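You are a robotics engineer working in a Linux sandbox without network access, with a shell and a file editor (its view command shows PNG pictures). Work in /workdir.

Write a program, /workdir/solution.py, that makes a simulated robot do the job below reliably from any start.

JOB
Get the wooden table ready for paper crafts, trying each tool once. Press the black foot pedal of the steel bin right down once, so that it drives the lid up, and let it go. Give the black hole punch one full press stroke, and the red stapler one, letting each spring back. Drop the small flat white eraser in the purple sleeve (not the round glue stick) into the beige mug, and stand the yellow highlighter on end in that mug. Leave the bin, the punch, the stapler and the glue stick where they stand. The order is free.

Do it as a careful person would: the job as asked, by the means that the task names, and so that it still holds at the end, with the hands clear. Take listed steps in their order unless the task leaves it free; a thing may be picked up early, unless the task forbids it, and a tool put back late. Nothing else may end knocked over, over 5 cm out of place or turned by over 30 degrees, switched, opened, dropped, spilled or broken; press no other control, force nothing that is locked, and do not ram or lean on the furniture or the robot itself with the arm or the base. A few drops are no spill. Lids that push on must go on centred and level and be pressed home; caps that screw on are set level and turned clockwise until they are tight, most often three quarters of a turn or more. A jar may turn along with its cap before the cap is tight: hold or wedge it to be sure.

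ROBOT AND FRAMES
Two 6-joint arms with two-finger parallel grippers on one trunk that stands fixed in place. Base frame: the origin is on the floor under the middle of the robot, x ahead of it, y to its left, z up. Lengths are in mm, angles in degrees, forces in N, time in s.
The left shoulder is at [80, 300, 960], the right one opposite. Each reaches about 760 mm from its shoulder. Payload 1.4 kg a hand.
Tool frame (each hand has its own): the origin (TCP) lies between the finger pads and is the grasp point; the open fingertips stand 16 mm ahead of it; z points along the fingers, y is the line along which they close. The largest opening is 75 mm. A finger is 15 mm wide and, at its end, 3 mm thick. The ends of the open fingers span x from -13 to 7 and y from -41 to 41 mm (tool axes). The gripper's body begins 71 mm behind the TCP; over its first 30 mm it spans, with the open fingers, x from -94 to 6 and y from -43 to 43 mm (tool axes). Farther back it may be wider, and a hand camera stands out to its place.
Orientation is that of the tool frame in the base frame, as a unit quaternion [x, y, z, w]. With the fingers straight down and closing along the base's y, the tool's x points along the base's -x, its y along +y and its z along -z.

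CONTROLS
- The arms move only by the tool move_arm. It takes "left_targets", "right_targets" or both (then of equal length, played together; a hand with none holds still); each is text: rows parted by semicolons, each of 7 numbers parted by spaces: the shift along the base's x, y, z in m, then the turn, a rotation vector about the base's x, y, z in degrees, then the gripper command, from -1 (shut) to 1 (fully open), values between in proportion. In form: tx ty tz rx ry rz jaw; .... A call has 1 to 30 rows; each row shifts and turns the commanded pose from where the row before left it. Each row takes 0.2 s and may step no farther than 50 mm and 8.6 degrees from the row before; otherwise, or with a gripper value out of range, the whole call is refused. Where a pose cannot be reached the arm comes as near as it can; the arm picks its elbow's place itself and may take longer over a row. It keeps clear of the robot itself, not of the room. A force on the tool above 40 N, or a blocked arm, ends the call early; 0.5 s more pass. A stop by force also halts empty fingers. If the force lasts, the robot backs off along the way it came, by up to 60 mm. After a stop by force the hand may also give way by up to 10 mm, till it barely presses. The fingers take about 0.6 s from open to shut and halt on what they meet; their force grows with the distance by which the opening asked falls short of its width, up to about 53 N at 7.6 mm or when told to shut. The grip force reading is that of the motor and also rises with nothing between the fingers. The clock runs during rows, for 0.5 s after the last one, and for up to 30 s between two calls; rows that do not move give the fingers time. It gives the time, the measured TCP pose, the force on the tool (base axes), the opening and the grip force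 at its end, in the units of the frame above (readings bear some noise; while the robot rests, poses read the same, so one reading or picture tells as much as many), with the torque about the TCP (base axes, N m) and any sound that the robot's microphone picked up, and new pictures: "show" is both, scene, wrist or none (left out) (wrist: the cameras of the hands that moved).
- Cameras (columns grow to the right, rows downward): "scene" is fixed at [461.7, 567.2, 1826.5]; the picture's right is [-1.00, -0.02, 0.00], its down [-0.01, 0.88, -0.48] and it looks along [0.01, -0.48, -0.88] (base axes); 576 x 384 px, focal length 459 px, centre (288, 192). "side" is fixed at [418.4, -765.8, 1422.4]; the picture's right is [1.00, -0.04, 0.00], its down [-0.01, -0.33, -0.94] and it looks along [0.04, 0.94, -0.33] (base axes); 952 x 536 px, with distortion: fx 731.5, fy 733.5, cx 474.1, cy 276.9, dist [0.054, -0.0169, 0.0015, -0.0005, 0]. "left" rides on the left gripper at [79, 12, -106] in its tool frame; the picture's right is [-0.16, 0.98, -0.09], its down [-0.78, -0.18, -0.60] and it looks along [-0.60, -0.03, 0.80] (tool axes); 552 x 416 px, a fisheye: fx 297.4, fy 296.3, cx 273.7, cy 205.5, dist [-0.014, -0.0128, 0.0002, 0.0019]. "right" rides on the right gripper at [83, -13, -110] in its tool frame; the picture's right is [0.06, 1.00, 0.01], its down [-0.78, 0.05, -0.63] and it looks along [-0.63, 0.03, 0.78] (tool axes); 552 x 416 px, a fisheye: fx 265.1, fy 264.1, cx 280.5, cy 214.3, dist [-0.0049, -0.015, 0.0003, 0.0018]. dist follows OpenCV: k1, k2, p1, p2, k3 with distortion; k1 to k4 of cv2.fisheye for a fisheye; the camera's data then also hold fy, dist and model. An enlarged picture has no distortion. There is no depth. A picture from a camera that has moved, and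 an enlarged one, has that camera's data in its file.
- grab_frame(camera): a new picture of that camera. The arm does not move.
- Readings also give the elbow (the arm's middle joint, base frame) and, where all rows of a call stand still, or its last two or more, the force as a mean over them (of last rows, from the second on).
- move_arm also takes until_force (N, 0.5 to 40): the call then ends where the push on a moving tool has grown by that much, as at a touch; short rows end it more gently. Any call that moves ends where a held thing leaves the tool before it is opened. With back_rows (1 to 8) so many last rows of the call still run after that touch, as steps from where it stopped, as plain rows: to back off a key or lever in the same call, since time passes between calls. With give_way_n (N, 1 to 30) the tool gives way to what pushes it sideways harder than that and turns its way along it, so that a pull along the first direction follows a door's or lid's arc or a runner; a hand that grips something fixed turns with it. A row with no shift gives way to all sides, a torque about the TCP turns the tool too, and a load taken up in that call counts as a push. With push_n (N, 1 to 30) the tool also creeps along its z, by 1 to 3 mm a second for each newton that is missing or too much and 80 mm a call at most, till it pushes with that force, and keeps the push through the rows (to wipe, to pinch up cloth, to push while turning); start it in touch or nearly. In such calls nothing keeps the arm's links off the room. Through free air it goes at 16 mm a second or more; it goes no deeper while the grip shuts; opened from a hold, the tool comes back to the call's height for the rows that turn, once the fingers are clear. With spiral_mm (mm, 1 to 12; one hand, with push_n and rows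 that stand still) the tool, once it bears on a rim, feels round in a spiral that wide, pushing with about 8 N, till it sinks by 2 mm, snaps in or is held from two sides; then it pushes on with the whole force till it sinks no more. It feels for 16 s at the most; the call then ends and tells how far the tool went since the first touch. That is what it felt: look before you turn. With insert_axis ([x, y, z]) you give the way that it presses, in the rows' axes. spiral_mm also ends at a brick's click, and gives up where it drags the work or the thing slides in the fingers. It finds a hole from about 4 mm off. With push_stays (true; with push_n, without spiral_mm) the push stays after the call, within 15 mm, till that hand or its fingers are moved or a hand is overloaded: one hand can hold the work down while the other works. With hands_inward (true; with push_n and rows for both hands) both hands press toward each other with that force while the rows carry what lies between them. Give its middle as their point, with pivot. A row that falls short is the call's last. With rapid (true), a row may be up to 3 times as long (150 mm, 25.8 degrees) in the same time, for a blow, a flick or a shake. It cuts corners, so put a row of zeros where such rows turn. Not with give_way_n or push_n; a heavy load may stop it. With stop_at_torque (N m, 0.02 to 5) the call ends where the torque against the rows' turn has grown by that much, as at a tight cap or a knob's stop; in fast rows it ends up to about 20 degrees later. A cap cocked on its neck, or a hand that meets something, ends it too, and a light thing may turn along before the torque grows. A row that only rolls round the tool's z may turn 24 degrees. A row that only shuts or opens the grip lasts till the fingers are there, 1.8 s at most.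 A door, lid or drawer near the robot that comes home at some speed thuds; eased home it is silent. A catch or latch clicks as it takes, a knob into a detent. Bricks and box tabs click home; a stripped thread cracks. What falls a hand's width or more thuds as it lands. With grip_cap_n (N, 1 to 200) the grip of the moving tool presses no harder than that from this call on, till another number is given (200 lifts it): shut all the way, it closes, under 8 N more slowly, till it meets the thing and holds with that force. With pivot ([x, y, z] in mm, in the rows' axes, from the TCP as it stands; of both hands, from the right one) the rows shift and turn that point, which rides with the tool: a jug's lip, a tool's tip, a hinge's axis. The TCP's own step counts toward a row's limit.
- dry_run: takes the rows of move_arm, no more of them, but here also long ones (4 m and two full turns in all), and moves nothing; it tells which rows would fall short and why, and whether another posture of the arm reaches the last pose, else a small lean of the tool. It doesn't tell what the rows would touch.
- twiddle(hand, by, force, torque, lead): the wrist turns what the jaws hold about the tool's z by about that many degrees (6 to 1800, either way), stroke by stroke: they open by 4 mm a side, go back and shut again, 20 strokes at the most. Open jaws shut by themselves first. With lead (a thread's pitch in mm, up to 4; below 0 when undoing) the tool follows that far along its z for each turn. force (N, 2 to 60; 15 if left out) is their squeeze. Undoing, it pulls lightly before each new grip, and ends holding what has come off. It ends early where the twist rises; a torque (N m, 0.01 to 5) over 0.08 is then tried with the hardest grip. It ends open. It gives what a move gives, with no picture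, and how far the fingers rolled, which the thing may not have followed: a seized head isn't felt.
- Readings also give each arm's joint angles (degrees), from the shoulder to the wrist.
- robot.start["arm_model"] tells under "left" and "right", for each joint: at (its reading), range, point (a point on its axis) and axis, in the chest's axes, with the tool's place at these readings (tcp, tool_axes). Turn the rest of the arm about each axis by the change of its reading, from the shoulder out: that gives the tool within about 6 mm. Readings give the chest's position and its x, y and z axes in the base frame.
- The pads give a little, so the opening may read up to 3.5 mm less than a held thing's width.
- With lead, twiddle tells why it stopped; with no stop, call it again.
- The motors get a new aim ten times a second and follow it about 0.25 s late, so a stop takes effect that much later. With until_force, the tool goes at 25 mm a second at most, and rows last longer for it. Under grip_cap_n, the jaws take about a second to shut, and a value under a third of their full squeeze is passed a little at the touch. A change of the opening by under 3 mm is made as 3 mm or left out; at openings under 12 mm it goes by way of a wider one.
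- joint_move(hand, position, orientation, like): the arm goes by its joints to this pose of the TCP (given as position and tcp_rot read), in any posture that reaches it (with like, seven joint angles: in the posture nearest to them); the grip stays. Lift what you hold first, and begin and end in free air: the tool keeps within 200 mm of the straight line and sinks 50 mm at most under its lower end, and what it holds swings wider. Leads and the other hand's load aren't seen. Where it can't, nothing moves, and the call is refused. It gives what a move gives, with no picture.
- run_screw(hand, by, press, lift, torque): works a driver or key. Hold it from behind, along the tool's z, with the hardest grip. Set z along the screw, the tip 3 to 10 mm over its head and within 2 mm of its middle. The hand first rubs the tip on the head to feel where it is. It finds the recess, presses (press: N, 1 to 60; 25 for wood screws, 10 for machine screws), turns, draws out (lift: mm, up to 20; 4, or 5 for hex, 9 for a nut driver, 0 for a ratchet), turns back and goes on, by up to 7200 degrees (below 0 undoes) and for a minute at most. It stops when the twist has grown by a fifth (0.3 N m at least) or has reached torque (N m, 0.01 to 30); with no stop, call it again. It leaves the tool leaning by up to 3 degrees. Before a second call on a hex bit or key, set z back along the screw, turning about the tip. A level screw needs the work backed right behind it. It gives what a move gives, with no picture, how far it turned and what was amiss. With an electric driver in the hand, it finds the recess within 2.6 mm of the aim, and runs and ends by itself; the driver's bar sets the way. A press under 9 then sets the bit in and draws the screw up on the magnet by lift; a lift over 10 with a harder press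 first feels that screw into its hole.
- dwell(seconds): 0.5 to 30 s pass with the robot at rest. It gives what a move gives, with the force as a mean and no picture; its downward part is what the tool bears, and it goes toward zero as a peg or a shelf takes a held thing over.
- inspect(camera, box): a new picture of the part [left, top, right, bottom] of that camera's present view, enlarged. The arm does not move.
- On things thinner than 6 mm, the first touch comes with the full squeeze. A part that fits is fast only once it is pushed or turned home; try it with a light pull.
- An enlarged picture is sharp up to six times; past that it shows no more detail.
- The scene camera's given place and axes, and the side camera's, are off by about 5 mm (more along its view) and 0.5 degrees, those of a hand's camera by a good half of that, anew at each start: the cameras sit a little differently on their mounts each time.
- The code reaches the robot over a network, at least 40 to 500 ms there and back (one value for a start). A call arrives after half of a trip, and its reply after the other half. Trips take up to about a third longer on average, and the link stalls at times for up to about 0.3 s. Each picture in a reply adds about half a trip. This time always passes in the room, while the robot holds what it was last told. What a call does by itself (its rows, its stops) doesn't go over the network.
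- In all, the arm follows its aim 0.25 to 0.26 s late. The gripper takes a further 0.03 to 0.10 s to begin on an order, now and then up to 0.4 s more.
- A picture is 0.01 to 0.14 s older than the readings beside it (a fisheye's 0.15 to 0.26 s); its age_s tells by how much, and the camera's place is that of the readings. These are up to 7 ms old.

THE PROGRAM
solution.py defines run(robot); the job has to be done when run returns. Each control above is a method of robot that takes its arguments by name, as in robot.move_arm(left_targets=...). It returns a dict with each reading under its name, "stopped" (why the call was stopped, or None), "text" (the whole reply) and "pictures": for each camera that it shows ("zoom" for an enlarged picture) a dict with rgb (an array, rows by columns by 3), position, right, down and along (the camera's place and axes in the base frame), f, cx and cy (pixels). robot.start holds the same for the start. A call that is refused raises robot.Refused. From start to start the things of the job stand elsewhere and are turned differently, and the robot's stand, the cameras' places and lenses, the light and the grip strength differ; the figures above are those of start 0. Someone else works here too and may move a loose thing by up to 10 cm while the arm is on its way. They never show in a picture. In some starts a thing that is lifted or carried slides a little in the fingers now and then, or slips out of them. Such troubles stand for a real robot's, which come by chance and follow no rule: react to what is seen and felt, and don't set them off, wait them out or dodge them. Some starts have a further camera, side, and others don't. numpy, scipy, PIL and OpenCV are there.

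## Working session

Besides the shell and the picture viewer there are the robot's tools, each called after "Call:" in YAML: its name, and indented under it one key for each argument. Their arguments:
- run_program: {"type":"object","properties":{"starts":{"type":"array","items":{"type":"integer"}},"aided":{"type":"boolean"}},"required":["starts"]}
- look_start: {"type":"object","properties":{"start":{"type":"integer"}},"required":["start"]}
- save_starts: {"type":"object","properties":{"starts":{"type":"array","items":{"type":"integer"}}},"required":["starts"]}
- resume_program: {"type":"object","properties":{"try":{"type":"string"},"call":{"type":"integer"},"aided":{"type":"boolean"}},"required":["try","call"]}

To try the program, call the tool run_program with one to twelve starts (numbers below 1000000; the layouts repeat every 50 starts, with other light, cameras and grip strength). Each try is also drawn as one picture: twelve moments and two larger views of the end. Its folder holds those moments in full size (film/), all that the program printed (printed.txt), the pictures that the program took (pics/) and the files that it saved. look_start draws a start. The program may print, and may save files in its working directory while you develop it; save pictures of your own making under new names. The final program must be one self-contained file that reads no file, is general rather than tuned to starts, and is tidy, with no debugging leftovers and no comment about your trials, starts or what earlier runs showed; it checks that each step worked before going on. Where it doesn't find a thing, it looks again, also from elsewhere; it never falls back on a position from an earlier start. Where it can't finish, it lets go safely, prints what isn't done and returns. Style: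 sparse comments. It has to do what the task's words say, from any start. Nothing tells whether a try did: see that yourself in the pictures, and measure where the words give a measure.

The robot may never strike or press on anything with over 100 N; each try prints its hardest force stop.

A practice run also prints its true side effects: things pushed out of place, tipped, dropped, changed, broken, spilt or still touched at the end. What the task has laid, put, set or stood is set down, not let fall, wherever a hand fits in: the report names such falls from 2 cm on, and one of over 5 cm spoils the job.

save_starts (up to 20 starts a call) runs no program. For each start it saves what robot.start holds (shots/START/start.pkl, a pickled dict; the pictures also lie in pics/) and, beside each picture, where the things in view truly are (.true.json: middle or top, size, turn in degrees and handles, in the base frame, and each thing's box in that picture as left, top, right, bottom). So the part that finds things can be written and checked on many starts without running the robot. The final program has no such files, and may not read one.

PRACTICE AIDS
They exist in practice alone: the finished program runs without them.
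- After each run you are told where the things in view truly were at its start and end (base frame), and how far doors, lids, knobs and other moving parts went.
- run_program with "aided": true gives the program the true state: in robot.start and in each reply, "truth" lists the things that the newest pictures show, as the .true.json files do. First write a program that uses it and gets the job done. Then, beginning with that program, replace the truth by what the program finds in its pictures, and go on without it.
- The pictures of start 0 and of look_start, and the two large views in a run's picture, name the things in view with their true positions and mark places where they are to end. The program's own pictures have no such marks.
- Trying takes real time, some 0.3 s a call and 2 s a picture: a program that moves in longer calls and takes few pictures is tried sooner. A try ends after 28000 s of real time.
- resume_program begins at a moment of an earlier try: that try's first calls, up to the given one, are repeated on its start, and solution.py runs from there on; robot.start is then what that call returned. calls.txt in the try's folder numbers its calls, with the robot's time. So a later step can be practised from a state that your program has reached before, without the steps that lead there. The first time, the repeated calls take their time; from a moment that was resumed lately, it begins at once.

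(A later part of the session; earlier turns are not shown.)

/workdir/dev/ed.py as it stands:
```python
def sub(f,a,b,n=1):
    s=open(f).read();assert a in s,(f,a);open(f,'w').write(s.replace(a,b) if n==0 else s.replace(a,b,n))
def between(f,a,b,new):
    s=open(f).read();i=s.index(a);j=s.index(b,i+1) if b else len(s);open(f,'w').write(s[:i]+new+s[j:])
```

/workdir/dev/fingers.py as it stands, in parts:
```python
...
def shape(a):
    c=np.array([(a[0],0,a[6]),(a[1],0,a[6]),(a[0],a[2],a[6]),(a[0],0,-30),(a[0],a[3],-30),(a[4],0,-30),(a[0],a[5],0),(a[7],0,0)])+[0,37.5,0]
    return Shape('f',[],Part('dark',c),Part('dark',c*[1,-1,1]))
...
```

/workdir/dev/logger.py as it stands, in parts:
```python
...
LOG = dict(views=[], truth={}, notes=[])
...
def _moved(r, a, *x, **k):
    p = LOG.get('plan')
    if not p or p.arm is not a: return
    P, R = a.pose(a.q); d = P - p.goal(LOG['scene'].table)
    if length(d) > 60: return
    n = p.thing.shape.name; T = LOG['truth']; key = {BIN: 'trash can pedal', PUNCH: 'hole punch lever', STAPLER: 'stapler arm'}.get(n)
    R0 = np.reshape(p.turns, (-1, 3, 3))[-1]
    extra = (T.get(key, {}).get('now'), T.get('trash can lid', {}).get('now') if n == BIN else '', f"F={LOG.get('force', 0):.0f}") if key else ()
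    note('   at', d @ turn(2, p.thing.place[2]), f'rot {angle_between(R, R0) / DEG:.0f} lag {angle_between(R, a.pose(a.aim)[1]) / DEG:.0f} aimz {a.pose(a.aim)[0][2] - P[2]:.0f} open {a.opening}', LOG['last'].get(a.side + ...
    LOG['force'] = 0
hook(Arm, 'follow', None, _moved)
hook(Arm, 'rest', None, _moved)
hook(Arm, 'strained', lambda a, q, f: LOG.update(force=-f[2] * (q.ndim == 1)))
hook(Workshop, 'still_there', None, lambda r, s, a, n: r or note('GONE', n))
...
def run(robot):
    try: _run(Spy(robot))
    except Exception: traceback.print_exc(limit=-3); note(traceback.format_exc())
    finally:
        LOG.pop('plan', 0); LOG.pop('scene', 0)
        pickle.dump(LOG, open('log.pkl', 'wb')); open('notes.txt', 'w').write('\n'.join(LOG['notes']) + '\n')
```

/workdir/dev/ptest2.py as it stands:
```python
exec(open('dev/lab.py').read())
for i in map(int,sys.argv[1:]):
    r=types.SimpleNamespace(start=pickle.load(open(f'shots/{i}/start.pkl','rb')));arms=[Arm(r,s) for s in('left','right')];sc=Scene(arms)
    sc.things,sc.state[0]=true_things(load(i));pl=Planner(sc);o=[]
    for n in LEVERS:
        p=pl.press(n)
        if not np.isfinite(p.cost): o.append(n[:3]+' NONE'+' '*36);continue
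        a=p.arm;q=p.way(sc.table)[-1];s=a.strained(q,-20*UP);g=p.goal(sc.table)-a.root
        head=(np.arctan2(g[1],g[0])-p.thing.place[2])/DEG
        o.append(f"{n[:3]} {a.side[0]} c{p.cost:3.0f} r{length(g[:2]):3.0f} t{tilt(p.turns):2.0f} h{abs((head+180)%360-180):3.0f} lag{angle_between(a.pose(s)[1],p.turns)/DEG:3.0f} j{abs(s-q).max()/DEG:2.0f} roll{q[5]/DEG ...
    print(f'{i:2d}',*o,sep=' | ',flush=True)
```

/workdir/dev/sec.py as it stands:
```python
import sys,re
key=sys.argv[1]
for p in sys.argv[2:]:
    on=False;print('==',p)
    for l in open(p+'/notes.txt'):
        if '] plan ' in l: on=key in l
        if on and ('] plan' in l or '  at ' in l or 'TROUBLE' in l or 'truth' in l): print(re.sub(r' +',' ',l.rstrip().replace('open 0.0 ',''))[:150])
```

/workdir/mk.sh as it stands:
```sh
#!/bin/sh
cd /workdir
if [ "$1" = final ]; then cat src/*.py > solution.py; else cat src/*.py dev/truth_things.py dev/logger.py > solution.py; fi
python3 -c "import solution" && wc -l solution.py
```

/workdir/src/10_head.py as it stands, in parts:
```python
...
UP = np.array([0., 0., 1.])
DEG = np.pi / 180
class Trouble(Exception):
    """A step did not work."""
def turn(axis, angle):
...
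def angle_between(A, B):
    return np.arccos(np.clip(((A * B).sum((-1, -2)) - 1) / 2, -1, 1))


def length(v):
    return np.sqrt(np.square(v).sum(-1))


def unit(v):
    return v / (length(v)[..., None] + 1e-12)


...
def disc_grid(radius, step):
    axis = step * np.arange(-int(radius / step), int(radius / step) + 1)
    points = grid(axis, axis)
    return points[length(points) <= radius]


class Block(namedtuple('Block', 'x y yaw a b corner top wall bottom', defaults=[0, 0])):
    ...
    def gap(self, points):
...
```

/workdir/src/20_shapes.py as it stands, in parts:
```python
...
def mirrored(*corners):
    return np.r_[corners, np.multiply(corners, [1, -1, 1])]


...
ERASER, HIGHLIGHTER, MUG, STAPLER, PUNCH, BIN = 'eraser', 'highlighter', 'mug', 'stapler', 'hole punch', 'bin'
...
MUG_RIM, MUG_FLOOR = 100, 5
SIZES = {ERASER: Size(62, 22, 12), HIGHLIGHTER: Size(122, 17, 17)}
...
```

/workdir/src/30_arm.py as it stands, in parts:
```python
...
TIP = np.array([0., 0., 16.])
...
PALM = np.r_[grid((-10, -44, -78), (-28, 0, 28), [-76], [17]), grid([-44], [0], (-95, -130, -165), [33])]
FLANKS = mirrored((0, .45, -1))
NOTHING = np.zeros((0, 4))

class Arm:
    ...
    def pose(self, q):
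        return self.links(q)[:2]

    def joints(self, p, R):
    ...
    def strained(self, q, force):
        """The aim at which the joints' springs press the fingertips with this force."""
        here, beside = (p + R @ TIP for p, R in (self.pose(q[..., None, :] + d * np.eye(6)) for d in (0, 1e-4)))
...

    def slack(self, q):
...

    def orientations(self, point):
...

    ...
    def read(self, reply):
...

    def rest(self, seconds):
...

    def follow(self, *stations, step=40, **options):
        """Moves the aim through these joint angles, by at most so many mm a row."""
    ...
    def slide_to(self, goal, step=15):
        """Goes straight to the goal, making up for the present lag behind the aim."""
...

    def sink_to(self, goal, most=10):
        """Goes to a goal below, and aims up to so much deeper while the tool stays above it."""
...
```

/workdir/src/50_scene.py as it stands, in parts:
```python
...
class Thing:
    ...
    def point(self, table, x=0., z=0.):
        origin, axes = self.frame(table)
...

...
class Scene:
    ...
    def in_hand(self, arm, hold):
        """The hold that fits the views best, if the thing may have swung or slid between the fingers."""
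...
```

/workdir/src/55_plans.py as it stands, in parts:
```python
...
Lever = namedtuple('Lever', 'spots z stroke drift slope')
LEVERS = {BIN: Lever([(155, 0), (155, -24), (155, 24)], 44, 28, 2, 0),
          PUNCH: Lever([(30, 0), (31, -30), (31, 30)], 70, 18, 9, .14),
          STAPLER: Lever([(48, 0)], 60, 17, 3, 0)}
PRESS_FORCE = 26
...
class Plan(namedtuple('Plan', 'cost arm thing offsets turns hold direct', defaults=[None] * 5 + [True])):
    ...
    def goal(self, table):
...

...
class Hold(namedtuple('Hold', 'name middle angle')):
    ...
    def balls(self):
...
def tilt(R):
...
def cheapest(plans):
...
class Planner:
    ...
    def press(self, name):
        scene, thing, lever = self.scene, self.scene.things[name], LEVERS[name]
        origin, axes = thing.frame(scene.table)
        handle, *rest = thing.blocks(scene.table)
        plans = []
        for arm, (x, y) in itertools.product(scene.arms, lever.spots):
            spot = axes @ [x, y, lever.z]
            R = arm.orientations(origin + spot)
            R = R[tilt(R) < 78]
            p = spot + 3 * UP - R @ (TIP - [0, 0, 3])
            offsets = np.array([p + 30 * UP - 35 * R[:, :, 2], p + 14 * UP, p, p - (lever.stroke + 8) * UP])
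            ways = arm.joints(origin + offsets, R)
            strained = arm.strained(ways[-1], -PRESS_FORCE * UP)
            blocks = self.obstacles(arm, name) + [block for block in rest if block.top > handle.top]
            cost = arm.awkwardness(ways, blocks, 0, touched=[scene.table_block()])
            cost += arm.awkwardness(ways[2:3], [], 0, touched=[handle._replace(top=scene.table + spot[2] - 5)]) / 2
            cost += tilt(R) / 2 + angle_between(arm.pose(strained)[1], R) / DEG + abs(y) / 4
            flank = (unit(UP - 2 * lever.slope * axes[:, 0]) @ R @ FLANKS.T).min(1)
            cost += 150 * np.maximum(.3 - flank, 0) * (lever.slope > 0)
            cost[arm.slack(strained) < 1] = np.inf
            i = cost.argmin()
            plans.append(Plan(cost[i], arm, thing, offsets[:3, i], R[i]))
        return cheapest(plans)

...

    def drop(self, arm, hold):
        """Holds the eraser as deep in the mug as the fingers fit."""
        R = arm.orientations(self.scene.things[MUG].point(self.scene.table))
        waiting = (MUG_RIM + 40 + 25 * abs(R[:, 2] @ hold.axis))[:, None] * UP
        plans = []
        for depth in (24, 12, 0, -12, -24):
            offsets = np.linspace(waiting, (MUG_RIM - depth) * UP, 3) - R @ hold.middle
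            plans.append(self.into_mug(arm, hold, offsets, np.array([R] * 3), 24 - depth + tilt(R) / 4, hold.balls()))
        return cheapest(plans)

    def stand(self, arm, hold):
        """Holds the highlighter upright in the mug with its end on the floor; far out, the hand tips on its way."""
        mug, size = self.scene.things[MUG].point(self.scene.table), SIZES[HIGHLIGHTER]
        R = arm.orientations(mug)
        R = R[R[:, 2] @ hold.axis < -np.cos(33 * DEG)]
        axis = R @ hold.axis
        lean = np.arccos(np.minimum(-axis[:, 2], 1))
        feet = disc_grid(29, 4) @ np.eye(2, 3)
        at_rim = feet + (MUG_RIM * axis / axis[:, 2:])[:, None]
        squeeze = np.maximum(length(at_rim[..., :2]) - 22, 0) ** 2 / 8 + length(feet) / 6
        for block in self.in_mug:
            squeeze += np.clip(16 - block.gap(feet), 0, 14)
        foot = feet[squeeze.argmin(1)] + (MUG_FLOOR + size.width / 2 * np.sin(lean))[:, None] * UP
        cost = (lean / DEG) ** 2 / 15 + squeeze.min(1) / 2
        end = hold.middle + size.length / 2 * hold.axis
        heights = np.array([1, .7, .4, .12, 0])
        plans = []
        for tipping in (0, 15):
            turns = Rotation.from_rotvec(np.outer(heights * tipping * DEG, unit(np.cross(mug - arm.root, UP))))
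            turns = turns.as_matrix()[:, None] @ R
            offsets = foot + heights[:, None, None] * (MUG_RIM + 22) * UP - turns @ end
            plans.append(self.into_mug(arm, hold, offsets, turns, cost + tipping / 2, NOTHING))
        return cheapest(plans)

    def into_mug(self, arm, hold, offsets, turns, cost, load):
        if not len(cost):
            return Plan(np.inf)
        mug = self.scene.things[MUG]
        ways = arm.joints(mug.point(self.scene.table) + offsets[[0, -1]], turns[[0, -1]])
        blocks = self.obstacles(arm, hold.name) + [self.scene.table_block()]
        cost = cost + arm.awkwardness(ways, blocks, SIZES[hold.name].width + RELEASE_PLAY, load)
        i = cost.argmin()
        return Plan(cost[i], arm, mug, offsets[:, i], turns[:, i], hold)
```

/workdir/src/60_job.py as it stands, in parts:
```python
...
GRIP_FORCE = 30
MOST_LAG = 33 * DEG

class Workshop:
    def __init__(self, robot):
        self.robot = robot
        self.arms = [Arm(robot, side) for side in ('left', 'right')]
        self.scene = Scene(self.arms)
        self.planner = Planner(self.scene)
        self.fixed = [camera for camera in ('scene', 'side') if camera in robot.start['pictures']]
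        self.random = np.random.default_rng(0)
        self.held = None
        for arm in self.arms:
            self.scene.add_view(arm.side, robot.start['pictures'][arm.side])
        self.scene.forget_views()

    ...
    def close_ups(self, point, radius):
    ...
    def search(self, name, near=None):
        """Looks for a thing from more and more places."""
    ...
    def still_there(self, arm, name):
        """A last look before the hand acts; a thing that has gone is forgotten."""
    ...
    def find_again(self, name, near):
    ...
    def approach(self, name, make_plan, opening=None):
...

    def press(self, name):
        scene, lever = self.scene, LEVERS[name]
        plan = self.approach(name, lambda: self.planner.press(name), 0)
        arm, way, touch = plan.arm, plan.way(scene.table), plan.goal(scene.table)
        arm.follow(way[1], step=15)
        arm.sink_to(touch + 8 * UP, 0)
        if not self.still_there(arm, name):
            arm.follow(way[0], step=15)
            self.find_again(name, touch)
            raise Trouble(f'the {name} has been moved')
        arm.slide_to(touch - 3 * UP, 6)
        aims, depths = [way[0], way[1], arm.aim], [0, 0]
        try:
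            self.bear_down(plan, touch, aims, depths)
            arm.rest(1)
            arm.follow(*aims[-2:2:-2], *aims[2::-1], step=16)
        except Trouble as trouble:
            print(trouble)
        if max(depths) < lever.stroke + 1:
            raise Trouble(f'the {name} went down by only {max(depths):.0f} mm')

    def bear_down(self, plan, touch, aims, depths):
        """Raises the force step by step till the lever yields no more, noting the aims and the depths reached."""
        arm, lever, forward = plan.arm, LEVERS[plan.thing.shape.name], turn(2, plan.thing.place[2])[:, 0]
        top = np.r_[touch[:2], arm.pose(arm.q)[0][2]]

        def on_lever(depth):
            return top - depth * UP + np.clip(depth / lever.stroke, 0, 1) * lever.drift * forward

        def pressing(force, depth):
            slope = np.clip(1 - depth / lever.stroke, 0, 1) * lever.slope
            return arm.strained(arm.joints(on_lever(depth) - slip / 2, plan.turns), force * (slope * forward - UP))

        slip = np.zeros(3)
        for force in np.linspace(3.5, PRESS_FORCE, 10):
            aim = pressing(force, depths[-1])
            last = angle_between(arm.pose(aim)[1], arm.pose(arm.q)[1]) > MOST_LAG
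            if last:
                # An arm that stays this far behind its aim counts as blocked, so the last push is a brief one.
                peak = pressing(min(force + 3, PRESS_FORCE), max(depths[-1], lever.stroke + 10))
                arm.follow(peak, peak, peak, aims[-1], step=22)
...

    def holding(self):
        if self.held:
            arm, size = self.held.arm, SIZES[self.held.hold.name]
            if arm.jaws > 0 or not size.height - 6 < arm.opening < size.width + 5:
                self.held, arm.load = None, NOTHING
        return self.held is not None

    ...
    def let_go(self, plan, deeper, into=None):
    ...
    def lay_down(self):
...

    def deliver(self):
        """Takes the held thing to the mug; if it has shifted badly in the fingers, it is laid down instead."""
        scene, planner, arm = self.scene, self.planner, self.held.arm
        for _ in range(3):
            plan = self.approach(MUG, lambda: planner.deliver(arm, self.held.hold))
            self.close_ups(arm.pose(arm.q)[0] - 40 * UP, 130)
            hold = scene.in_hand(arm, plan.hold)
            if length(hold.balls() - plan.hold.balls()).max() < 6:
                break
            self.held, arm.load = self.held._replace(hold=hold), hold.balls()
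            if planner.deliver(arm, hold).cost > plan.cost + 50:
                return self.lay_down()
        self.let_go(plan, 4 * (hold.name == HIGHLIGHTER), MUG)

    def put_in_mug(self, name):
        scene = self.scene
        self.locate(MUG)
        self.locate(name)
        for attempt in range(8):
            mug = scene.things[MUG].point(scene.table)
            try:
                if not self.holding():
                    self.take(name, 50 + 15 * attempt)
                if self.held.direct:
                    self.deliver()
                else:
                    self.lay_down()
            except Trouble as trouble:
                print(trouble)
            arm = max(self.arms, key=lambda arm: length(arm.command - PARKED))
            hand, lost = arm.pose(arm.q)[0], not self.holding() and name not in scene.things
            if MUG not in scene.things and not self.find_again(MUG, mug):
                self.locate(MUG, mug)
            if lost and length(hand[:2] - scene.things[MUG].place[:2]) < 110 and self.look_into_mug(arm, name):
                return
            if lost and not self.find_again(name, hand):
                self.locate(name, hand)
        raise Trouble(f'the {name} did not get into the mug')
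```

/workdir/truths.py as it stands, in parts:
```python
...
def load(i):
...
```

```bash
cd /workdir && cat runs/011_start14/printed.txt | cut -c1-220; python3 dev/sec.py bin runs/011_start{1,5} | cut -c1-110;  python3 dev/sec.py stapler runs/011_start{1,4} | cut -c1-110
```

```text
the hole punch went down by only 10 mm
Done.
== runs/011_start1
[27|9] plan bin right cost 71 tilt 40 bank -40 None True [ 2.4 55.3 38.9 45.9 -3.1 -86.3]
[28|9] at [ 1.4 -1.6 24.5] rot 1 lag 1 aimz -11 [-0.1, -0.6, 1.8] -0.0 -0.0 F=0
[29|9] at [-0.5 -0.5 2.7] rot 0 lag 0 aimz -5 [-10.9, -0.6, -2.6] -0.0 -0.0 F=0
[31|10] at [-2.7 0.4 -2.4] rot 1 lag 1 aimz -6 [2.6, -0.2, 2.6] 0.0 -0.0 F=0
[32|10] at [-1.3 2. -3.9] rot 1 lag 7 aimz -31 [-7.4, -0.2, 0.0] 0.0 -0.0 F=4
[33|10] at [-1.7 -0.6 -4.7] rot 1 lag 11 aimz -54 [8.5, 0.0, 6.4] 0.0 -0.0 F=6
[34|10] at [ 0.1 -0.3 -6.7] rot 0 lag 15 aimz -73 [-7.4, -0.7, 5.3] 0.0 -0.0 F=8
[35|10] at [ 0.7 0. -8. ] rot 0 lag 18 aimz -94 [-7.7, -0.2, 7.1] 0.0 -0.0 F=11
[36|10] at [ 0.3 -1.4 -9.9] rot 0 lag 22 aimz -112 [-6.8, -0.4, 11.0] 0.2 1.8 F=14
[37|10] at [ 0.9 -1. -14. ] rot 1 lag 26 aimz -128 [-1.6, -0.2, 14.3] 0.9 9.1 F=16
[38|10] at [ 1.3 -1.5 -27.6] rot 1 lag 30 aimz -134 [-1.3, 0.0, 14.1] 3.9 9.1 F=18
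[39|10] at [ 1.6 -2.3 -38.5] rot 2 lag 29 aimz -123 [-1.5, -0.1, 10.7] 6.5 9.1 F=24
[40|10] at [ 1.1 -2.8 -38.2] rot 2 lag 29 aimz -124 [-1.1, 0.3, 12.0] 6.5 9.1 F=0
[41|10] at [ 17.2 -11.1 48.3] rot 1 lag 1 aimz 9 [12.7, 0.2, 3.9] -0.0 -0.0 F=0
== runs/011_start5
[27|9] plan bin right cost 44 tilt 27 bank -24 None True [ 25.4 44.9 51.4 60. -13. -38.2]
[28|9] at [ 3. 1. 19.1] rot 1 lag 1 aimz -5 [0.5, 1.7, 2.5] -0.0 -0.0 F=0
[29|9] at [-0.4 -0.8 10.1] rot 1 lag 1 aimz -7 [-1.1, 0.2, 1.4] -0.0 -0.0 F=0
[31|10] at [-0.2 -0.7 6. ] rot 1 lag 1 aimz -16 [3.8, 3.3, 7.2] 0.0 -0.0 F=0
[32|10] at [ 1.5 -1.8 6.1] rot 0 lag 4 aimz -18 [1.1, -0.7, 2.7] 0.0 -0.0 F=4
[33|10] at [ 0.9 -1.3 5.3] rot 0 lag 6 aimz -29 [3.8, 2.1, 6.9] 0.0 -0.0 F=6
[34|10] at [ 1.1 -1. 4.5] rot 0 lag 9 aimz -41 [6.0, 4.0, 10.2] 0.0 -0.0 F=8
[35|10] at [ 1.4 -0.7 3.5] rot 0 lag 11 aimz -52 [-6.2, -2.8, 8.2] 0.0 -0.0 F=11
[36|10] at [ 2. -0.7 2.7] rot 0 lag 14 aimz -63 [2.2, 0.9, 15.0] 0.1 0.9 F=14
[37|10] at [ 2. 0.2 -1.8] rot 1 lag 16 aimz -70 [2.1, 1.6, 15.2] 1.0 10.4 F=16
[38|10] at [ 2.8 0.3 -11. ] rot 1 lag 18 aimz -76 [0.4, 0.0, 15.4] 3.0 31.4 F=18
[39|10] at [ 2.1 0.2 -26.4] rot 2 lag 20 aimz -79 [-2.4, -3.3, 14.8] 6.5 31.4 F=21
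[40|10] at [ 4.4 0.6 -29.7] rot 1 lag 23 aimz -100 [1.9, 1.1, 23.4] 6.5 31.4 F=24
[41|10] at [ 4.1 1.6 -33.6] rot 1 lag 25 aimz -108 [2.0, 1.4, 26.0] 6.5 31.4 F=26
[42|10] at [ 4.2 1.6 -33.8] rot 1 lag 25 aimz -108 [0.4, 1.3, 24.5] 6.5 31.4 F=0
== runs/011_start1
[61|15] plan stapler right cost 63 tilt 40 bank -27 None True [ 31.6 49. 42.4 48.6 -2.3 -42.3]
[62|15] at [-0.2 2. 22.8] rot 1 lag 1 aimz -9 [0.5, -0.8, 1.5] -0.0 F=0
[63|15] at [-0.3 -0.9 2.2] rot 0 lag 0 aimz -3 [2.7, 0.8, 0.5] -0.0 F=0
[65|16] at [-0.4 -3.6 -0.1] rot 1 lag 1 aimz -6 [6.4, 3.6, 5.0] -0.0 F=0
[66|16] at [-0.4 -1.8 -1.6] rot 0 lag 6 aimz -25 [-4.9, -3.7, -0.2] -0.0 F=4
[67|16] at [ 1. -1.4 -3.9] rot 0 lag 9 aimz -43 [-7.2, -5.8, 1.9] 0.6 F=6
[68|16] at [ 1.1 -1.3 -7.6] rot 0 lag 13 aimz -59 [4.7, 3.3, 9.6] 2.6 F=8
[69|16] at [ 3. 0.4 -13. ] rot 1 lag 16 aimz -74 [-1.7, -1.9, 9.2] 4.4 F=11
[70|16] at [ 2. 0.6 -17.3] rot 1 lag 20 aimz -90 [-4.8, -3.7, 9.5] 6.0 F=14
[71|16] at [ 3.5 0.8 -21.2] rot 1 lag 23 aimz -105 [0.8, -0.3, 15.0] 7.9 F=16
[72|16] at [ 2.5 2.2 -26.4] rot 1 lag 27 aimz -118 [2.9, 1.7, 19.0] 9.0 F=18
[73|16] at [ 3.1 2.6 -27.4] rot 1 lag 31 aimz -134 [2.2, 0.6, 22.0] 9.0 F=21
[74|16] at [ 3.2 2.6 -27.5] rot 1 lag 31 aimz -134 [-0.7, -1.0, 21.1] 9.0 F=0
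[75|16] at [-1.5 20.6 45.9] rot 1 lag 1 aimz 11 [1.3, 1.4, -1.8] -0.0 F=0
== runs/011_start4
[63|15] plan stapler right cost 34 tilt 20 bank 0 None True [22.1 27.5 69.7 62.8 0. -0. ]
[64|15] at [ 0.5 0.4 12.6] rot 1 lag 1 aimz 1 [3.4, 1.9, 2.4] -0.0 F=0
[65|15] at [0.1 0.4 6.2] rot 1 lag 1 aimz 3 [7.2, 3.5, 2.8] -0.0 F=0
[67|16] at [ 0.4 -0.1 -3.1] rot 1 lag 1 aimz 3 [8.4, 3.7, 4.3] -0.0 F=0
[68|16] at [ 0.6 0.1 -5.2] rot 1 lag 2 aimz -10 [-1.2, -0.5, 3.4] 0.6 F=4
[69|16] at [ 1. 0. -7.4] rot 0 lag 4 aimz -18 [5.2, 1.5, 8.4] 1.7 F=6
[70|16] at [ 1.7 0.4 -9.9] rot 0 lag 6 aimz -25 [3.2, 1.4, 9.6] 2.9 F=8
[71|16] at [ 2.3 0.3 -13.8] rot 0 lag 8 aimz -32 [4.5, 2.4, 12.6] 4.9 F=11
[72|16] at [ 2. 0.5 -16.3] rot 0 lag 10 aimz -41 [-3.6, -0.9, 10.5] 5.9 F=14
[73|16] at [ 3.2 1. -20.1] rot 1 lag 12 aimz -47 [-1.8, -0.5, 13.1] 7.8 F=16
[74|16] at [ 3.1 0.9 -22.5] rot 1 lag 14 aimz -55 [1.6, 1.3, 17.6] 9.0 F=18
[75|16] at [ 2.1 1.7 -23. ] rot 1 lag 16 aimz -64 [-2.2, -0.6, 17.9] 9.0 F=21
[76|16] at [ 1.4 2.5 -25.1] rot 1 lag 17 aimz -69 [0.2, 0.7, 23.3] 9.0 F=24
[77|16] at [ 1.5 2.7 -25.2] rot 1 lag 17 aimz -69 [-0.4, -0.3, 21.6] 9.0 F=0
```

```bash
cd /workdir && python3 - <<'E'
exec(open('/workdir/dev/ed.py').read())
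f='src/30_arm.py'
sub(f,"FLANKS = mirrored((0, .45, -1))\n","")
f='src/55_plans.py'
sub(f,"PUNCH: Lever([(30, 0), (31, -30), (31, 30)], 70, 18, 9, .14)","PUNCH: Lever([(35, 0), (35, -30), (35, 30)], 68, 18, 8, .14)")
sub(f,"44, 28, 2, 0)","44, 27, 2, 0)")
sub(f,"def press(self, name):","def press(self, name, setback=0):")
sub(f,"spot = axes @ [x, y, lever.z]","spot = axes @ [x - setback, y, lever.z - 2 * lever.slope * setback]")
sub(f,"""            p = spot + 3 * UP - R @ (TIP - [0, 0, 3])
""","""            p = spot + 2 * UP - R @ (TIP - [0, 0, 3]) + 5 * np.clip(5 * R[:, 2:, 0], -1, 1) * R[:, :, 0]
""")
between(f,"            flank = ","            cost[arm.slack(strained)","")
sub(f,"cost += tilt(R) / 2 + angle_between(arm.pose(strained)[1], R) / DEG + abs(y) / 4","cost += tilt(R) / 2 + (angle_between(arm.pose(strained)[1], R) / DEG) ** 2 / 40 + abs(y) / 4")
f='src/60_job.py'
sub(f,"MOST_LAG = 33 * DEG","MOST_LAG, BRIEF_LAG = 35 * DEG, 46 * DEG\nFLEX = .08")
between(f,"    def press(self, name):","    def holding",'''    def press(self, name):
        scene, stroke = self.scene, LEVERS[name].stroke
        plan = self.approach(name, lambda: self.planner.press(name, 7 * self.slips.count(name)), 0)
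        arm, way, touch = plan.arm, plan.way(scene.table), plan.goal(scene.table)
        arm.follow(way[1], step=15)
        arm.sink_to(touch + 8 * UP, 0)
        if not self.still_there(arm, name):
            arm.follow(way[0], step=15)
            self.find_again(name, touch)
            raise Trouble(f'the {name} has been moved')
        arm.slide_to(touch - 3 * UP, 6)
        aims, travels = [way[0], way[1], arm.aim], [0, 0]
        try:
            self.bear_down(plan, touch, aims, travels)
            arm.rest(1)
            arm.follow(*aims[-2:2:-2], *aims[2::-1], step=16)
        except Trouble as trouble:
            print(trouble)
        if travels[-1] < .7 * stroke:
            raise Trouble(f'the {name} went down by only {travels[-1]:.0f} mm')

    def bear_down(self, plan, touch, aims, travels):
        """Raises the force step by step till the lever yields no more, noting the aims and the lever's travel."""
        arm, name, forward = plan.arm, plan.thing.shape.name, turn(2, plan.thing.place[2])[:, 0]
        lever, top = LEVERS[name], np.r_[touch[:2], min(arm.pose(arm.q)[0][2], touch[2] + 2)]

        def on_lever():
            return top - depth * UP + np.clip(travels[-1] / lever.stroke, 0, 1) * lever.drift * forward

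        def pressing(force, deeper=0):
            slope = np.clip(1 - travels[-1] / lever.stroke, 0, 1) * lever.slope
            q = arm.joints(on_lever() - slip / 2 - deeper * UP, plan.turns)
            return arm.strained(q, force * (slope * forward - UP))

        depth, slip = 0, np.zeros(3)
        for force in np.arange(3.5, PRESS_FORCE + 3, 2.5):
            lag = angle_between(arm.pose(pressing(force))[1], arm.pose(arm.q)[1])
            aims.append(pressing(force * min(MOST_LAG / lag, 1)))
            # An arm that stays too far behind its aim counts as blocked, so a push beyond that is a brief one.
            brief = [pressing(min(force * BRIEF_LAG / lag, PRESS_FORCE + 3), max(lever.stroke - travels[-1], 0))] * 4
            arm.follow(*brief * int(lag > MOST_LAG), aims[-1], step=20 if lag > MOST_LAG else 12)
            tip = arm.pose(arm.q)[0]
            depth = top[2] - tip[2]
            slip, travel = tip - on_lever(), depth - FLEX * (tip - arm.pose(arm.aim)[0])[2]
            if length(slip) > 20 or travel > lever.stroke + 14:
                self.slips.append(name)
                travels.append(travels[-1] * (force > 15))
                break
            travels.append(travel)
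            if lag > MOST_LAG or travels[-3] > max(.75 * lever.stroke, travel - 2.5):
                break

''')
sub(f,"        self.held = None\n","        self.held, self.slips = None, []\n")
sub('dev/logger.py',"lambda a, q, f: LOG.update(force=-f[2] * (q.ndim == 1))","lambda a, q, f: q.ndim == 1 and LOG.setdefault('forces', []).append(round(-f[2], 1))")
sub('dev/logger.py',"""f"F={LOG.get('force', 0):.0f}")""","""f"F={np.array(LOG.get('forces', [])[1:])}")""")
sub('dev/logger.py',"LOG['force'] = 0","LOG['forces'] = []")
E
./mk.sh && python3 dev/ptest2.py 1 20 22 26 30 36 14
```

```text
1502 solution.py
 1 | bin r c 75 r627 t48 h146 lag 30 j15 roll  67 | hol l c128 r714 t75 h175 lag 42 j26 roll  43 | sta r c 63 r602 t48 h 87 lag 28 j14 roll -37
20 | bin r c 54 r585 t36 h131 lag 27 j13 roll  53 | hol l c106 r698 t67 h125 lag 36 j22 roll -85 | sta l c 69 r626 t67 h 92 lag 26 j12 roll  33
22 | bin r c 33 r481 t28 h157 lag 18 j11 roll -48 | hol r c100 r686 t55 h179 lag 39 j23 roll  72 | sta r c 66 r616 t41 h  9 lag 30 j16 roll -69
26 | bin r c 71 r614 t56 h115 lag 27 j13 roll  35 | hol r c208 r719 t70 h126 lag 43 j26 roll  29 | sta r c 68 r616 t64 h 60 lag 25 j14 roll -61
30 | bin r c 74 r622 t41 h128 lag 30 j16 roll  69 | hol l c126 r711 t65 h 95 lag 44 j26 roll -60 | sta r c 73 r637 t71 h 27 lag 27 j14 roll -35
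36 | bin r c 41 r499 t32 h178 lag 21 j12 roll  63 | hol l c138 r713 t70 h133 lag 41 j25 roll  28 | sta r c 82 r665 t69 h  6 lag 31 j17 roll -53
14 | bin r c 62 r589 t41 h107 lag 28 j14 roll -11 | hol l c 92 r675 t67 h159 lag 35 j21 roll  40 | sta r c 40 r536 t30 h 93 lag 23 j11 roll -28
```

```bash
cd /workdir && python3 - <<'E'
exec(open('/workdir/dev/ed.py').read())
f='src/55_plans.py'
sub(f,"            cost += tilt(R) / 2 + (angle_between(arm.pose(strained)[1], R) / DEG) ** 2 / 40 + abs(y) / 4","""            lag = angle_between(arm.pose(strained)[1], R) / DEG
            cost += tilt(R) / 2 + lag + np.maximum(lag - 48, 0) + abs(y) / 4""")
f='src/60_job.py'
between(f,"    def deliver(self):","    def put_in_mug",'''    def deliver(self):
        """Takes the held thing to the mug; if it has shifted badly in the fingers, it is laid down instead."""
        scene, planner, arm = self.scene, self.planner, self.held.arm
        for _ in range(3):
            plan = self.approach(MUG, lambda: planner.deliver(arm, self.held.hold))
            if not self.holding():
                raise Trouble(f'the {plan.hold.name} has slipped out')
            if plan.hold.name == ERASER:
                return self.let_go(plan, 0, MUG)
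            self.close_ups(arm.pose(arm.q)[0] - 40 * UP, 130)
            hold = scene.in_hand(arm, plan.hold)
            if length(hold.balls() - plan.hold.balls()).max() < 8:
                break
            self.held, arm.load = self.held._replace(hold=hold), hold.balls()
            if planner.deliver(arm, hold).cost > plan.cost + 50:
                return self.lay_down()
        self.let_go(plan, 4, MUG)

''')
E
./mk.sh; grep -n -A40 "plan highlighter" runs/011_start0/notes.txt | cut -c1-170 | head -70
```

```text
1507 solution.py
87:[119|33] plan highlighter left cost 49 tilt 30 bank 0 30 True [-11.6  16.1 112.6  40.9  28.3 111.2]
88-[120|33]    at [ 5.4  2.2 26. ] rot 1 lag 1 aimz -5 open 45.2 [0.3, -1.5, 2.1] 
89-[121|33]    at [1.  1.  3.7] rot 1 lag 1 aimz -10 open 45.2 [0.0, -3.5, 6.5] 
90-[122|33]    at [0.9 0.8 3.3] rot 1 lag 1 aimz -15 open 45.2 [-0.4, -5.6, 8.8] 
91-[124|34]       truth highlighter [487.0, 368.0, 909.0] -> [482.0, 376.0, 909.0] -121.0 1
92-[124|34]    at [ 0.1 -3.   2.9] rot 2 lag 2 aimz -15 open 16.0 [-2.6, -2.5, 6.3] 
93-[125|34]       truth highlighter [482.0, 376.0, 909.0] -> [472.0, 357.0, 909.0] -120.0 18
94-[127|34] TROUBLE the left arm stopped in row 6 (left hand): the held thing left the tool; the commanded pose is now the measured one
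95-[132|37] find highlighter [462.5 362.    4.2   1. ] err(-10,5,-4,1)
96-[136|39] in place highlighter True {'sta': 2, 'mug': 2, 'hol': 1, 'bin': 1, 'glu': 1, 'nap': 1, 'hig': 2} err(-10,5,-4,1)
97:[136|39] plan highlighter left cost 34 tilt 30 bank 0 30 True [-14.8  15.7 113.   42.9  28.9 106.8]
98-[137|39]    at [ 8.3  2.  28.7] rot 1 lag 1 aimz -7 open 44.7 [0.6, -0.7, 1.4] 
99-[138|39]    at [-0.2 -0.2  3.7] rot 1 lag 1 aimz -13 open 44.9 [-1.8, -2.8, 7.1] 
100-[139|39]    at [-0.1 -0.2  3.2] rot 2 lag 2 aimz -18 open 44.9 [-3.3, -4.0, 8.1] 
101-[141|40]    at [-0.5 -4.4  2.6] rot 2 lag 2 aimz -17 open 16.2 [-4.2, -2.2, 6.5] 
102-[142|40]       truth highlighter [470.0, 359.0, 909.0] -> [463.0, 347.0, 957.0] -121.0 24
103-[142|40]    at [15.5 -2.7 54.9] rot 0 lag 0 aimz 3 open 16.2 [0.4, 0.6, -3.1] 
104-[143|40]       truth highlighter [463.0, 347.0, 957.0] -> [609.0, 227.0, 1090.0] 61.0 85
105-[146|42] in place mug True {'sta': 1, 'mug': 1, 'hol': 0, 'bin': 2, 'glu': 2, 'nap': 1} err(-6,6,-5,0)
106-[146|42] plan mug left cost 18 tilt 57 bank -11 30 True [  1.6  25.7  82.6  18.3 -25.5   4.3]
107-[148|44] in hand highlighter [36.4  0.  30.1] 30 -> [36.5  0.  36.6] 33 true [35.6 -0.5 34.2]
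108-[149|44]       truth highlighter [609.0, 227.0, 1090.0] -> [606.0, 231.0, 1081.0] 56.0 83
109-[152|46] in place mug True {'sta': 1, 'mug': 2, 'hol': 1, 'bin': 2, 'glu': 2, 'nap': 1} err(-6,6,-5,0)
110-[152|46] plan mug left cost 16 tilt 57 bank -11 33 True [  2.2  24.   84.4  18.4 -25.9   4.7]
111-[154|48] in hand highlighter [36.5  0.  36.6] 33 -> [33.9  0.  32.8] 34 true [36.2 -0.  35.2]
112-[155|48]       truth highlighter [606.0, 231.0, 1081.0] -> [605.0, 231.0, 976.0] 58.0 84
113-[155|48]    at [1.9 0.5 9.1] rot 2 lag 2 aimz 6 open 16.0 [7.5, -0.1, 3.2] 
114-[156|48]       truth highlighter [605.0, 231.0, 976.0] -> [606.0, 232.0, 966.0] 60.0 84
115-[156|48]    at [-0.2  0.6 -0.3] rot 1 lag 1 aimz 2 open 16.0 [6.6, -1.1, 1.8] 
116-[157|48]    at [-0.8  2.2 -0.7] rot 1 lag 1 aimz -2 open 16.0 [6.7, 0.3, 2.4] 
117-[158|48]    at [ 0.4  0.4 -0.4] rot 1 lag 1 aimz -2 open 16.0 [5.5, 0.0, 1.6] 
118-[162|51]    at [ 0.7 -0.1 -2.1] rot 1 lag 1 aimz -0 open 33.0 [4.2, 0.0, 1.6] 
119-[163|51]       truth highlighter [608.0, 235.0, 966.0] -> [614.0, 253.0, 960.0] 69.0 79
120-[166|52] shows highlighter True
```

```bash
cd /workdir && for r in runs/010_* runs/011_*; do echo $r; grep "truth highl" $r/notes.txt | tail -4 | sed 's/.*->//' | tr '\n' ' '; grep "on floor" $r/notes.txt | sed 's/.*true//;s/eye.*//' | tail -1;  grep "find mug" $r/notes.txt | tail -1 | sed 's/.*find//'; done; python3 - <<'E'
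import pickle
L=pickle.load(open('runs/011_start0/log.pkl','rb'))
for k in ('highlighter','eraser','cart mug','mug'): print(L['truth'][k])
E
```

```text
runs/010_start0
 [480.0, 374.0, 909.0] -121.0 18  [476.0, 362.0, 909.0] -119.0 0  mug [608.  251.5   4.2   1. ] err(-3,7,-4,0)
runs/010_start1
 mug [688.8 140.3   1.2   1. ] err(-4,1,1,0)
runs/010_start14
 [629.0, 140.0, 976.0] -5.0 87  [640.0, 136.0, 972.0] 13.0 89  [645.0, 135.0, 972.0] 131.0 90  [640.0, 137.0, 972.0] 145.0 91  mug [638.6 136.2   6.1   1. ] err(5,-3,-2,-0)
runs/010_start2
 [534.0, 236.0, 972.0] 7.0 86  [544.0, 235.0, 971.0] 41.0 89  [545.0, 239.0, 971.0] 54.0 87  [550.0, 256.0, 967.0] 70.0 92  mug [530.5 234.5   0.4   1. ] err(-2,-1,-0,1)
runs/010_start3
 [609.0, 287.0, 1051.0] 178.0 83  [611.0, 286.0, 1045.0] 178.0 84  [610.0, 285.0, 1040.0] 178.0 83  [612.0, 263.0, 956.0] 139.0 99  mug [588.2 281.7   5.5   1. ] err(-5,-4,0,2)
runs/010_start4
 [400.0, -29.0, 961.0] -22.0 2  [500.0, 37.0, 1089.0] -128.0 85  [507.0, 42.0, 983.0] -125.0 86  [511.0, 45.0, 982.0] -91.0 89  mug [505.   42.    5.4   1. ] err(2,4,4,1)
runs/011_start0
 [606.0, 231.0, 1081.0] 56.0 83  [605.0, 231.0, 976.0] 58.0 84  [606.0, 232.0, 966.0] 60.0 84  [614.0, 253.0, 960.0] 69.0 79  [  6.5  -0.9 342. ] 
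 mug [607.2 251.2   4.2   1. ] err(-3,6,-3,0)
runs/011_start1
 [686.0, 146.0, 1098.0] 165.0 106  [701.0, 141.0, 991.0] 158.0 93  [705.0, 139.0, 977.0] 158.0 93  [713.0, 138.0, 976.0] 2.0 88  [-20.7  -1.6   2. ] 
 mug [688.  136.6   1.3   1. ] err(-5,-3,0,1)
runs/011_start14
 [497.0, 182.0, 954.0] 102.0 17  [628.0, 152.0, 1086.0] -38.0 85  [628.0, 152.0, 968.0] -36.0 84  [629.0, 152.0, 963.0] -38.0 85  [  6.   -9.2 195. ] 
 mug [636.9 138.9   6.    1. ] err(3,-0,-0,-1)
runs/011_start3
 [595.0, 277.0, 1073.0] -147.0 86  [597.0, 274.0, 964.0] -147.0 87  [598.0, 273.0, 957.0] -144.0 87  [591.0, 286.0, 946.0] -117.0 131  [  2.6   5.5 156. ] 
 mug [590.3 283.6   5.5   1. ] err(-3,-2,1,0)
runs/011_start4
 [496.0, 32.0, 1097.0] -103.0 82  [499.0, 31.0, 978.0] -110.0 80  [500.0, 31.0, 971.0] -109.0 80  [502.0, 52.0, 966.0] -100.0 63  [  7.9  11.8 157. ] 
 mug [504.4  37.8   5.4   1. ] err(1,-0,0,0)
runs/011_start5
 [523.0, 235.0, 1081.0] 1.0 87  [526.0, 235.0, 972.0] -1.0 87  [532.0, 234.0, 966.0] 0.0 87  [520.0, 234.0, 966.0] 168.0 91  [ 11.2   5.8 265. ] 
 mug [539.3 235.8   6.1   1. ] err(7,1,-1,1)
runs/011_start6
 [645.0, 213.0, 1069.0] 60.0 92  [642.0, 213.0, 962.0] 63.0 92  [645.0, 212.0, 959.0] 52.0 93  [650.0, 217.0, 959.0] 46.0 90  [ -3.5  -3.3 169. ] 
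 mug [634.9 198.6   6.2   1. ] err(-2,1,-4,-1)
runs/011_start7
 [542.0, 19.0, 1095.0] -165.0 85  [542.0, 22.0, 981.0] -170.0 84  [543.0, 21.0, 973.0] -169.0 84  [554.0, 23.0, 963.0] -164.0 68  [14.3 11.3 68. ] 
 mug [556.4  24.5   0.6   1. ] err(4,-3,-0,-0)
{'name': 'highlighter', 'centre': [614.0, 253.0, 960.0], 'size': [122.0, 17.0, 17.0], 'yaw': 69.0, 'tilt': 79, 'foot_top_z': [903.0, 1018.0]}
{'name': 'eraser', 'centre': [617.0, 245.0, 911.0], 'size': [62.0, 22.0, 12.0], 'yaw': -19.0, 'tilt': 0, 'foot_top_z': [905.0, 917.0]}
{'name': 'cart mug', 'top': [611.0, 245.0, 905.0], 'size': [69.0, 69.0], 'yaw': -121.0}
{'name': 'mug', 'centre': [601.0, 229.0, 950.0], 'size': [137.0, 100.0, 100.0], 'yaw': -121.0, 'tilt': 0, 'foot_top_z': [900.0, 1000.0]}
```

```bash
cd /workdir && python3 - <<'E'
exec(open('/workdir/dev/ed.py').read())
f='src/55_plans.py'
between(f,"    def drop(self","    def into_mug",'''    def drop(self, arm, hold):
        """Holds the eraser as deep in the mug as the fingers fit, if possible leaving the middle free."""
        R = arm.orientations(self.scene.things[MUG].point(self.scene.table))
        waiting = (MUG_RIM + 40 + 25 * abs(R[:, 2] @ hold.axis))[:, None] * UP
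        plans = []
        for depth, aside in [(24, 8), (24, -8), (24, 0), (12, 0), (0, 0), (-12, 0), (-24, 0)]:
            offsets = np.linspace(waiting, (MUG_RIM - depth) * UP, 3) - R @ (hold.middle + [0, aside, 0])
            cost = 32 - depth - abs(aside) + tilt(R) / 4
            plans.append(self.into_mug(arm, hold, offsets, np.array([R] * 3), cost, hold.balls()))
        return cheapest(plans)

    def stand(self, arm, hold):
        """Holds the highlighter upright in the mug with its end on the floor; far out, the hand tips on its way."""
        mug, size = self.scene.things[MUG].point(self.scene.table), SIZES[HIGHLIGHTER]
        end = hold.middle + size.length / 2 * hold.axis
        leans = Rotation.from_rotvec(np.r_[disc_grid(3, 2), disc_grid(33, 5.5)] @ np.eye(2, 3) * DEG).as_matrix()
        R = (leans[:, None] @ turn(2, np.arange(0, 360, 15) * DEG) @ turn(1, hold.angle + np.pi / 2)).reshape(-1, 3, 3)
        R = R[arm.slack(arm.joints(mug + 25 * unit(arm.root - mug) - R @ end, R)) > 0]
        axis = R @ hold.axis
        lean = np.arccos(np.minimum(-axis[:, 2], 1))
        feet = disc_grid(29, 4) @ np.eye(2, 3)
        at_rim = feet + (MUG_RIM * axis / axis[:, 2:])[:, None]
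        toward_near_wall = np.clip(-15 * axis @ unit(feet).T, -1, 1)
        squeeze = np.maximum(length(at_rim[..., :2]) - 24, 0) ** 2 / 8 + length(feet) * (1.3 - toward_near_wall) / 2
        for block in self.in_mug:
            squeeze += 3 * np.clip(14 - block.gap(feet), 0, 12)
        foot = feet[squeeze.argmin(1)] + (MUG_FLOOR + size.width / 2 * np.sin(lean))[:, None] * UP
        cost = (lean / DEG) ** 2 / 15 + squeeze.min(1) / 2
        heights = np.array([1, .7, .4, .12, 0])
        plans = []
        for tipping in (0, 15):
            turns = Rotation.from_rotvec(np.outer(heights * tipping * DEG, unit(np.cross(mug - arm.root, UP))))
            turns = turns.as_matrix()[:, None] @ R
            offsets = foot + heights[:, None, None] * (MUG_RIM + 22) * UP - turns @ end
            plans.append(self.into_mug(arm, hold, offsets, turns, cost + tipping / 2, NOTHING))
        return cheapest(plans)

''')
sub('dev/logger.py',"        LOG.pop('plan', 0); LOG.pop('scene', 0)\n","""        LOG.pop('plan', 0); LOG.pop('scene', 0)
""")
E
cat > dev/sum.py <<'E'
import sys,re,pickle,numpy as np
for p in sys.argv[1:]:
    N=open(p+'/notes.txt').read().split('\n');o=[];cur=None;mx={}
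    for l in N:
        if '] plan ' in l:
            m=re.search(r'plan (.*) (left|right) cost (\d+) tilt (\d+)',l);cur=m[1][:3];o.append(f'{cur}:{m[2][0]}{m[3]}t{m[4]}');rows=[]
        m=re.search(r'at \[(.*?)\].*\] (-?[\d.]+) .*F=\[(.+?)\]',l)
        if m: rows.append((float(m[2]),[float(x) for x in m[3].split()],float(m[1].split()[0])))
        if '] depths' in l:
            t=l.split('[')[-1].strip(' ]').split()[-1]
            if rows:
                full={'bin':6,'hol':15.7,'sta':8.9}[cur];f=[r[1][0] for r in rows if r[0]>=full]
                o[-1]+=f"({max(r[0] for r in rows)}@{f[0] if f else '!!!'} F{rows[-1][1]} x{rows[-1][2]:.0f} tr{t})"
            else: o[-1]+=f'(tr{t})'
        if re.search('TROUBLE|GONE|LAY|Error|in place.* False|shows.*False',l) or re.search(r'find (?!napk).*False',l): o.append('{'+re.sub(r'\{.*','',l)[:75]+'}')
        if 'on floor' in l: o.append(re.sub(' +',' ',l.split('on floor')[1].split('eye')[0]))
    T=pickle.load(open(p+'/log.pkl','rb'))['truth']
    if 'highlighter' in T:
        h=np.ptp(T['highlighter']['foot_top_z']);o.append(f'lean{np.degrees(np.arccos(min(1,h/123.2)))+8:.0f}' if h<121.5 else 'upright')
    print(p[5:],*o,'|',open(p+'/printed.txt').read().strip().split('\n')[-1],N[-2].split('|')[0])
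E
./mk.sh; python3 dev/ptest.py 0 1 26 & python3 dev/ptest.py 30 36 20; wait
```

```text
1510 solution.py
0 | bin:r75/t41 | hol:l69/t40 | sta:l51/t35 | era:l54/t20 b0 l-20>l52/t40 h100 | hig:l28/t30 b0 l30>l1/t58 lean2 | 7s
30 | bin:r71/t40 | hol:l111/t65 | sta:r72/t46 | era:l75/t30 b5 l-30>l64/t65 h112 | hig:l62/t30 b0 l30>l11/t60 lean0 | 13s
1 | bin:r73/t41 | hol:l114/t75 | sta:r63/t45 | era:l86/t22 b10 l20>l62/t65 h112 | hig:l47/t30 b0 l30>l9/t58 lean2 | 14s
36 | bin:r50/t32 | hol:l125/t70 | sta:r79/t55 | era:l80/t22 b10 l20>l62/t65 h112 | hig:l24/t30 b5 l30>l9/t58 lean2 | 13s
26 | bin:r70/t41 | hol:r194/t70 | sta:r68/t40 | era:r89/t40 b0 l-40>r76/t80 h124 | hig:l103/t28 b20 l20>l25/t70 lean0 | 10s
20 | bin:r58/t36 | hol:l97/t67 | sta:l68/t40 | era:l69/t21 b5 l-20>l62/t65 h112 | hig:l75/t21 b5 l-20>lay97 | hig:l21/t20 b0 l20>l12/t64 lean5 | 6s
```

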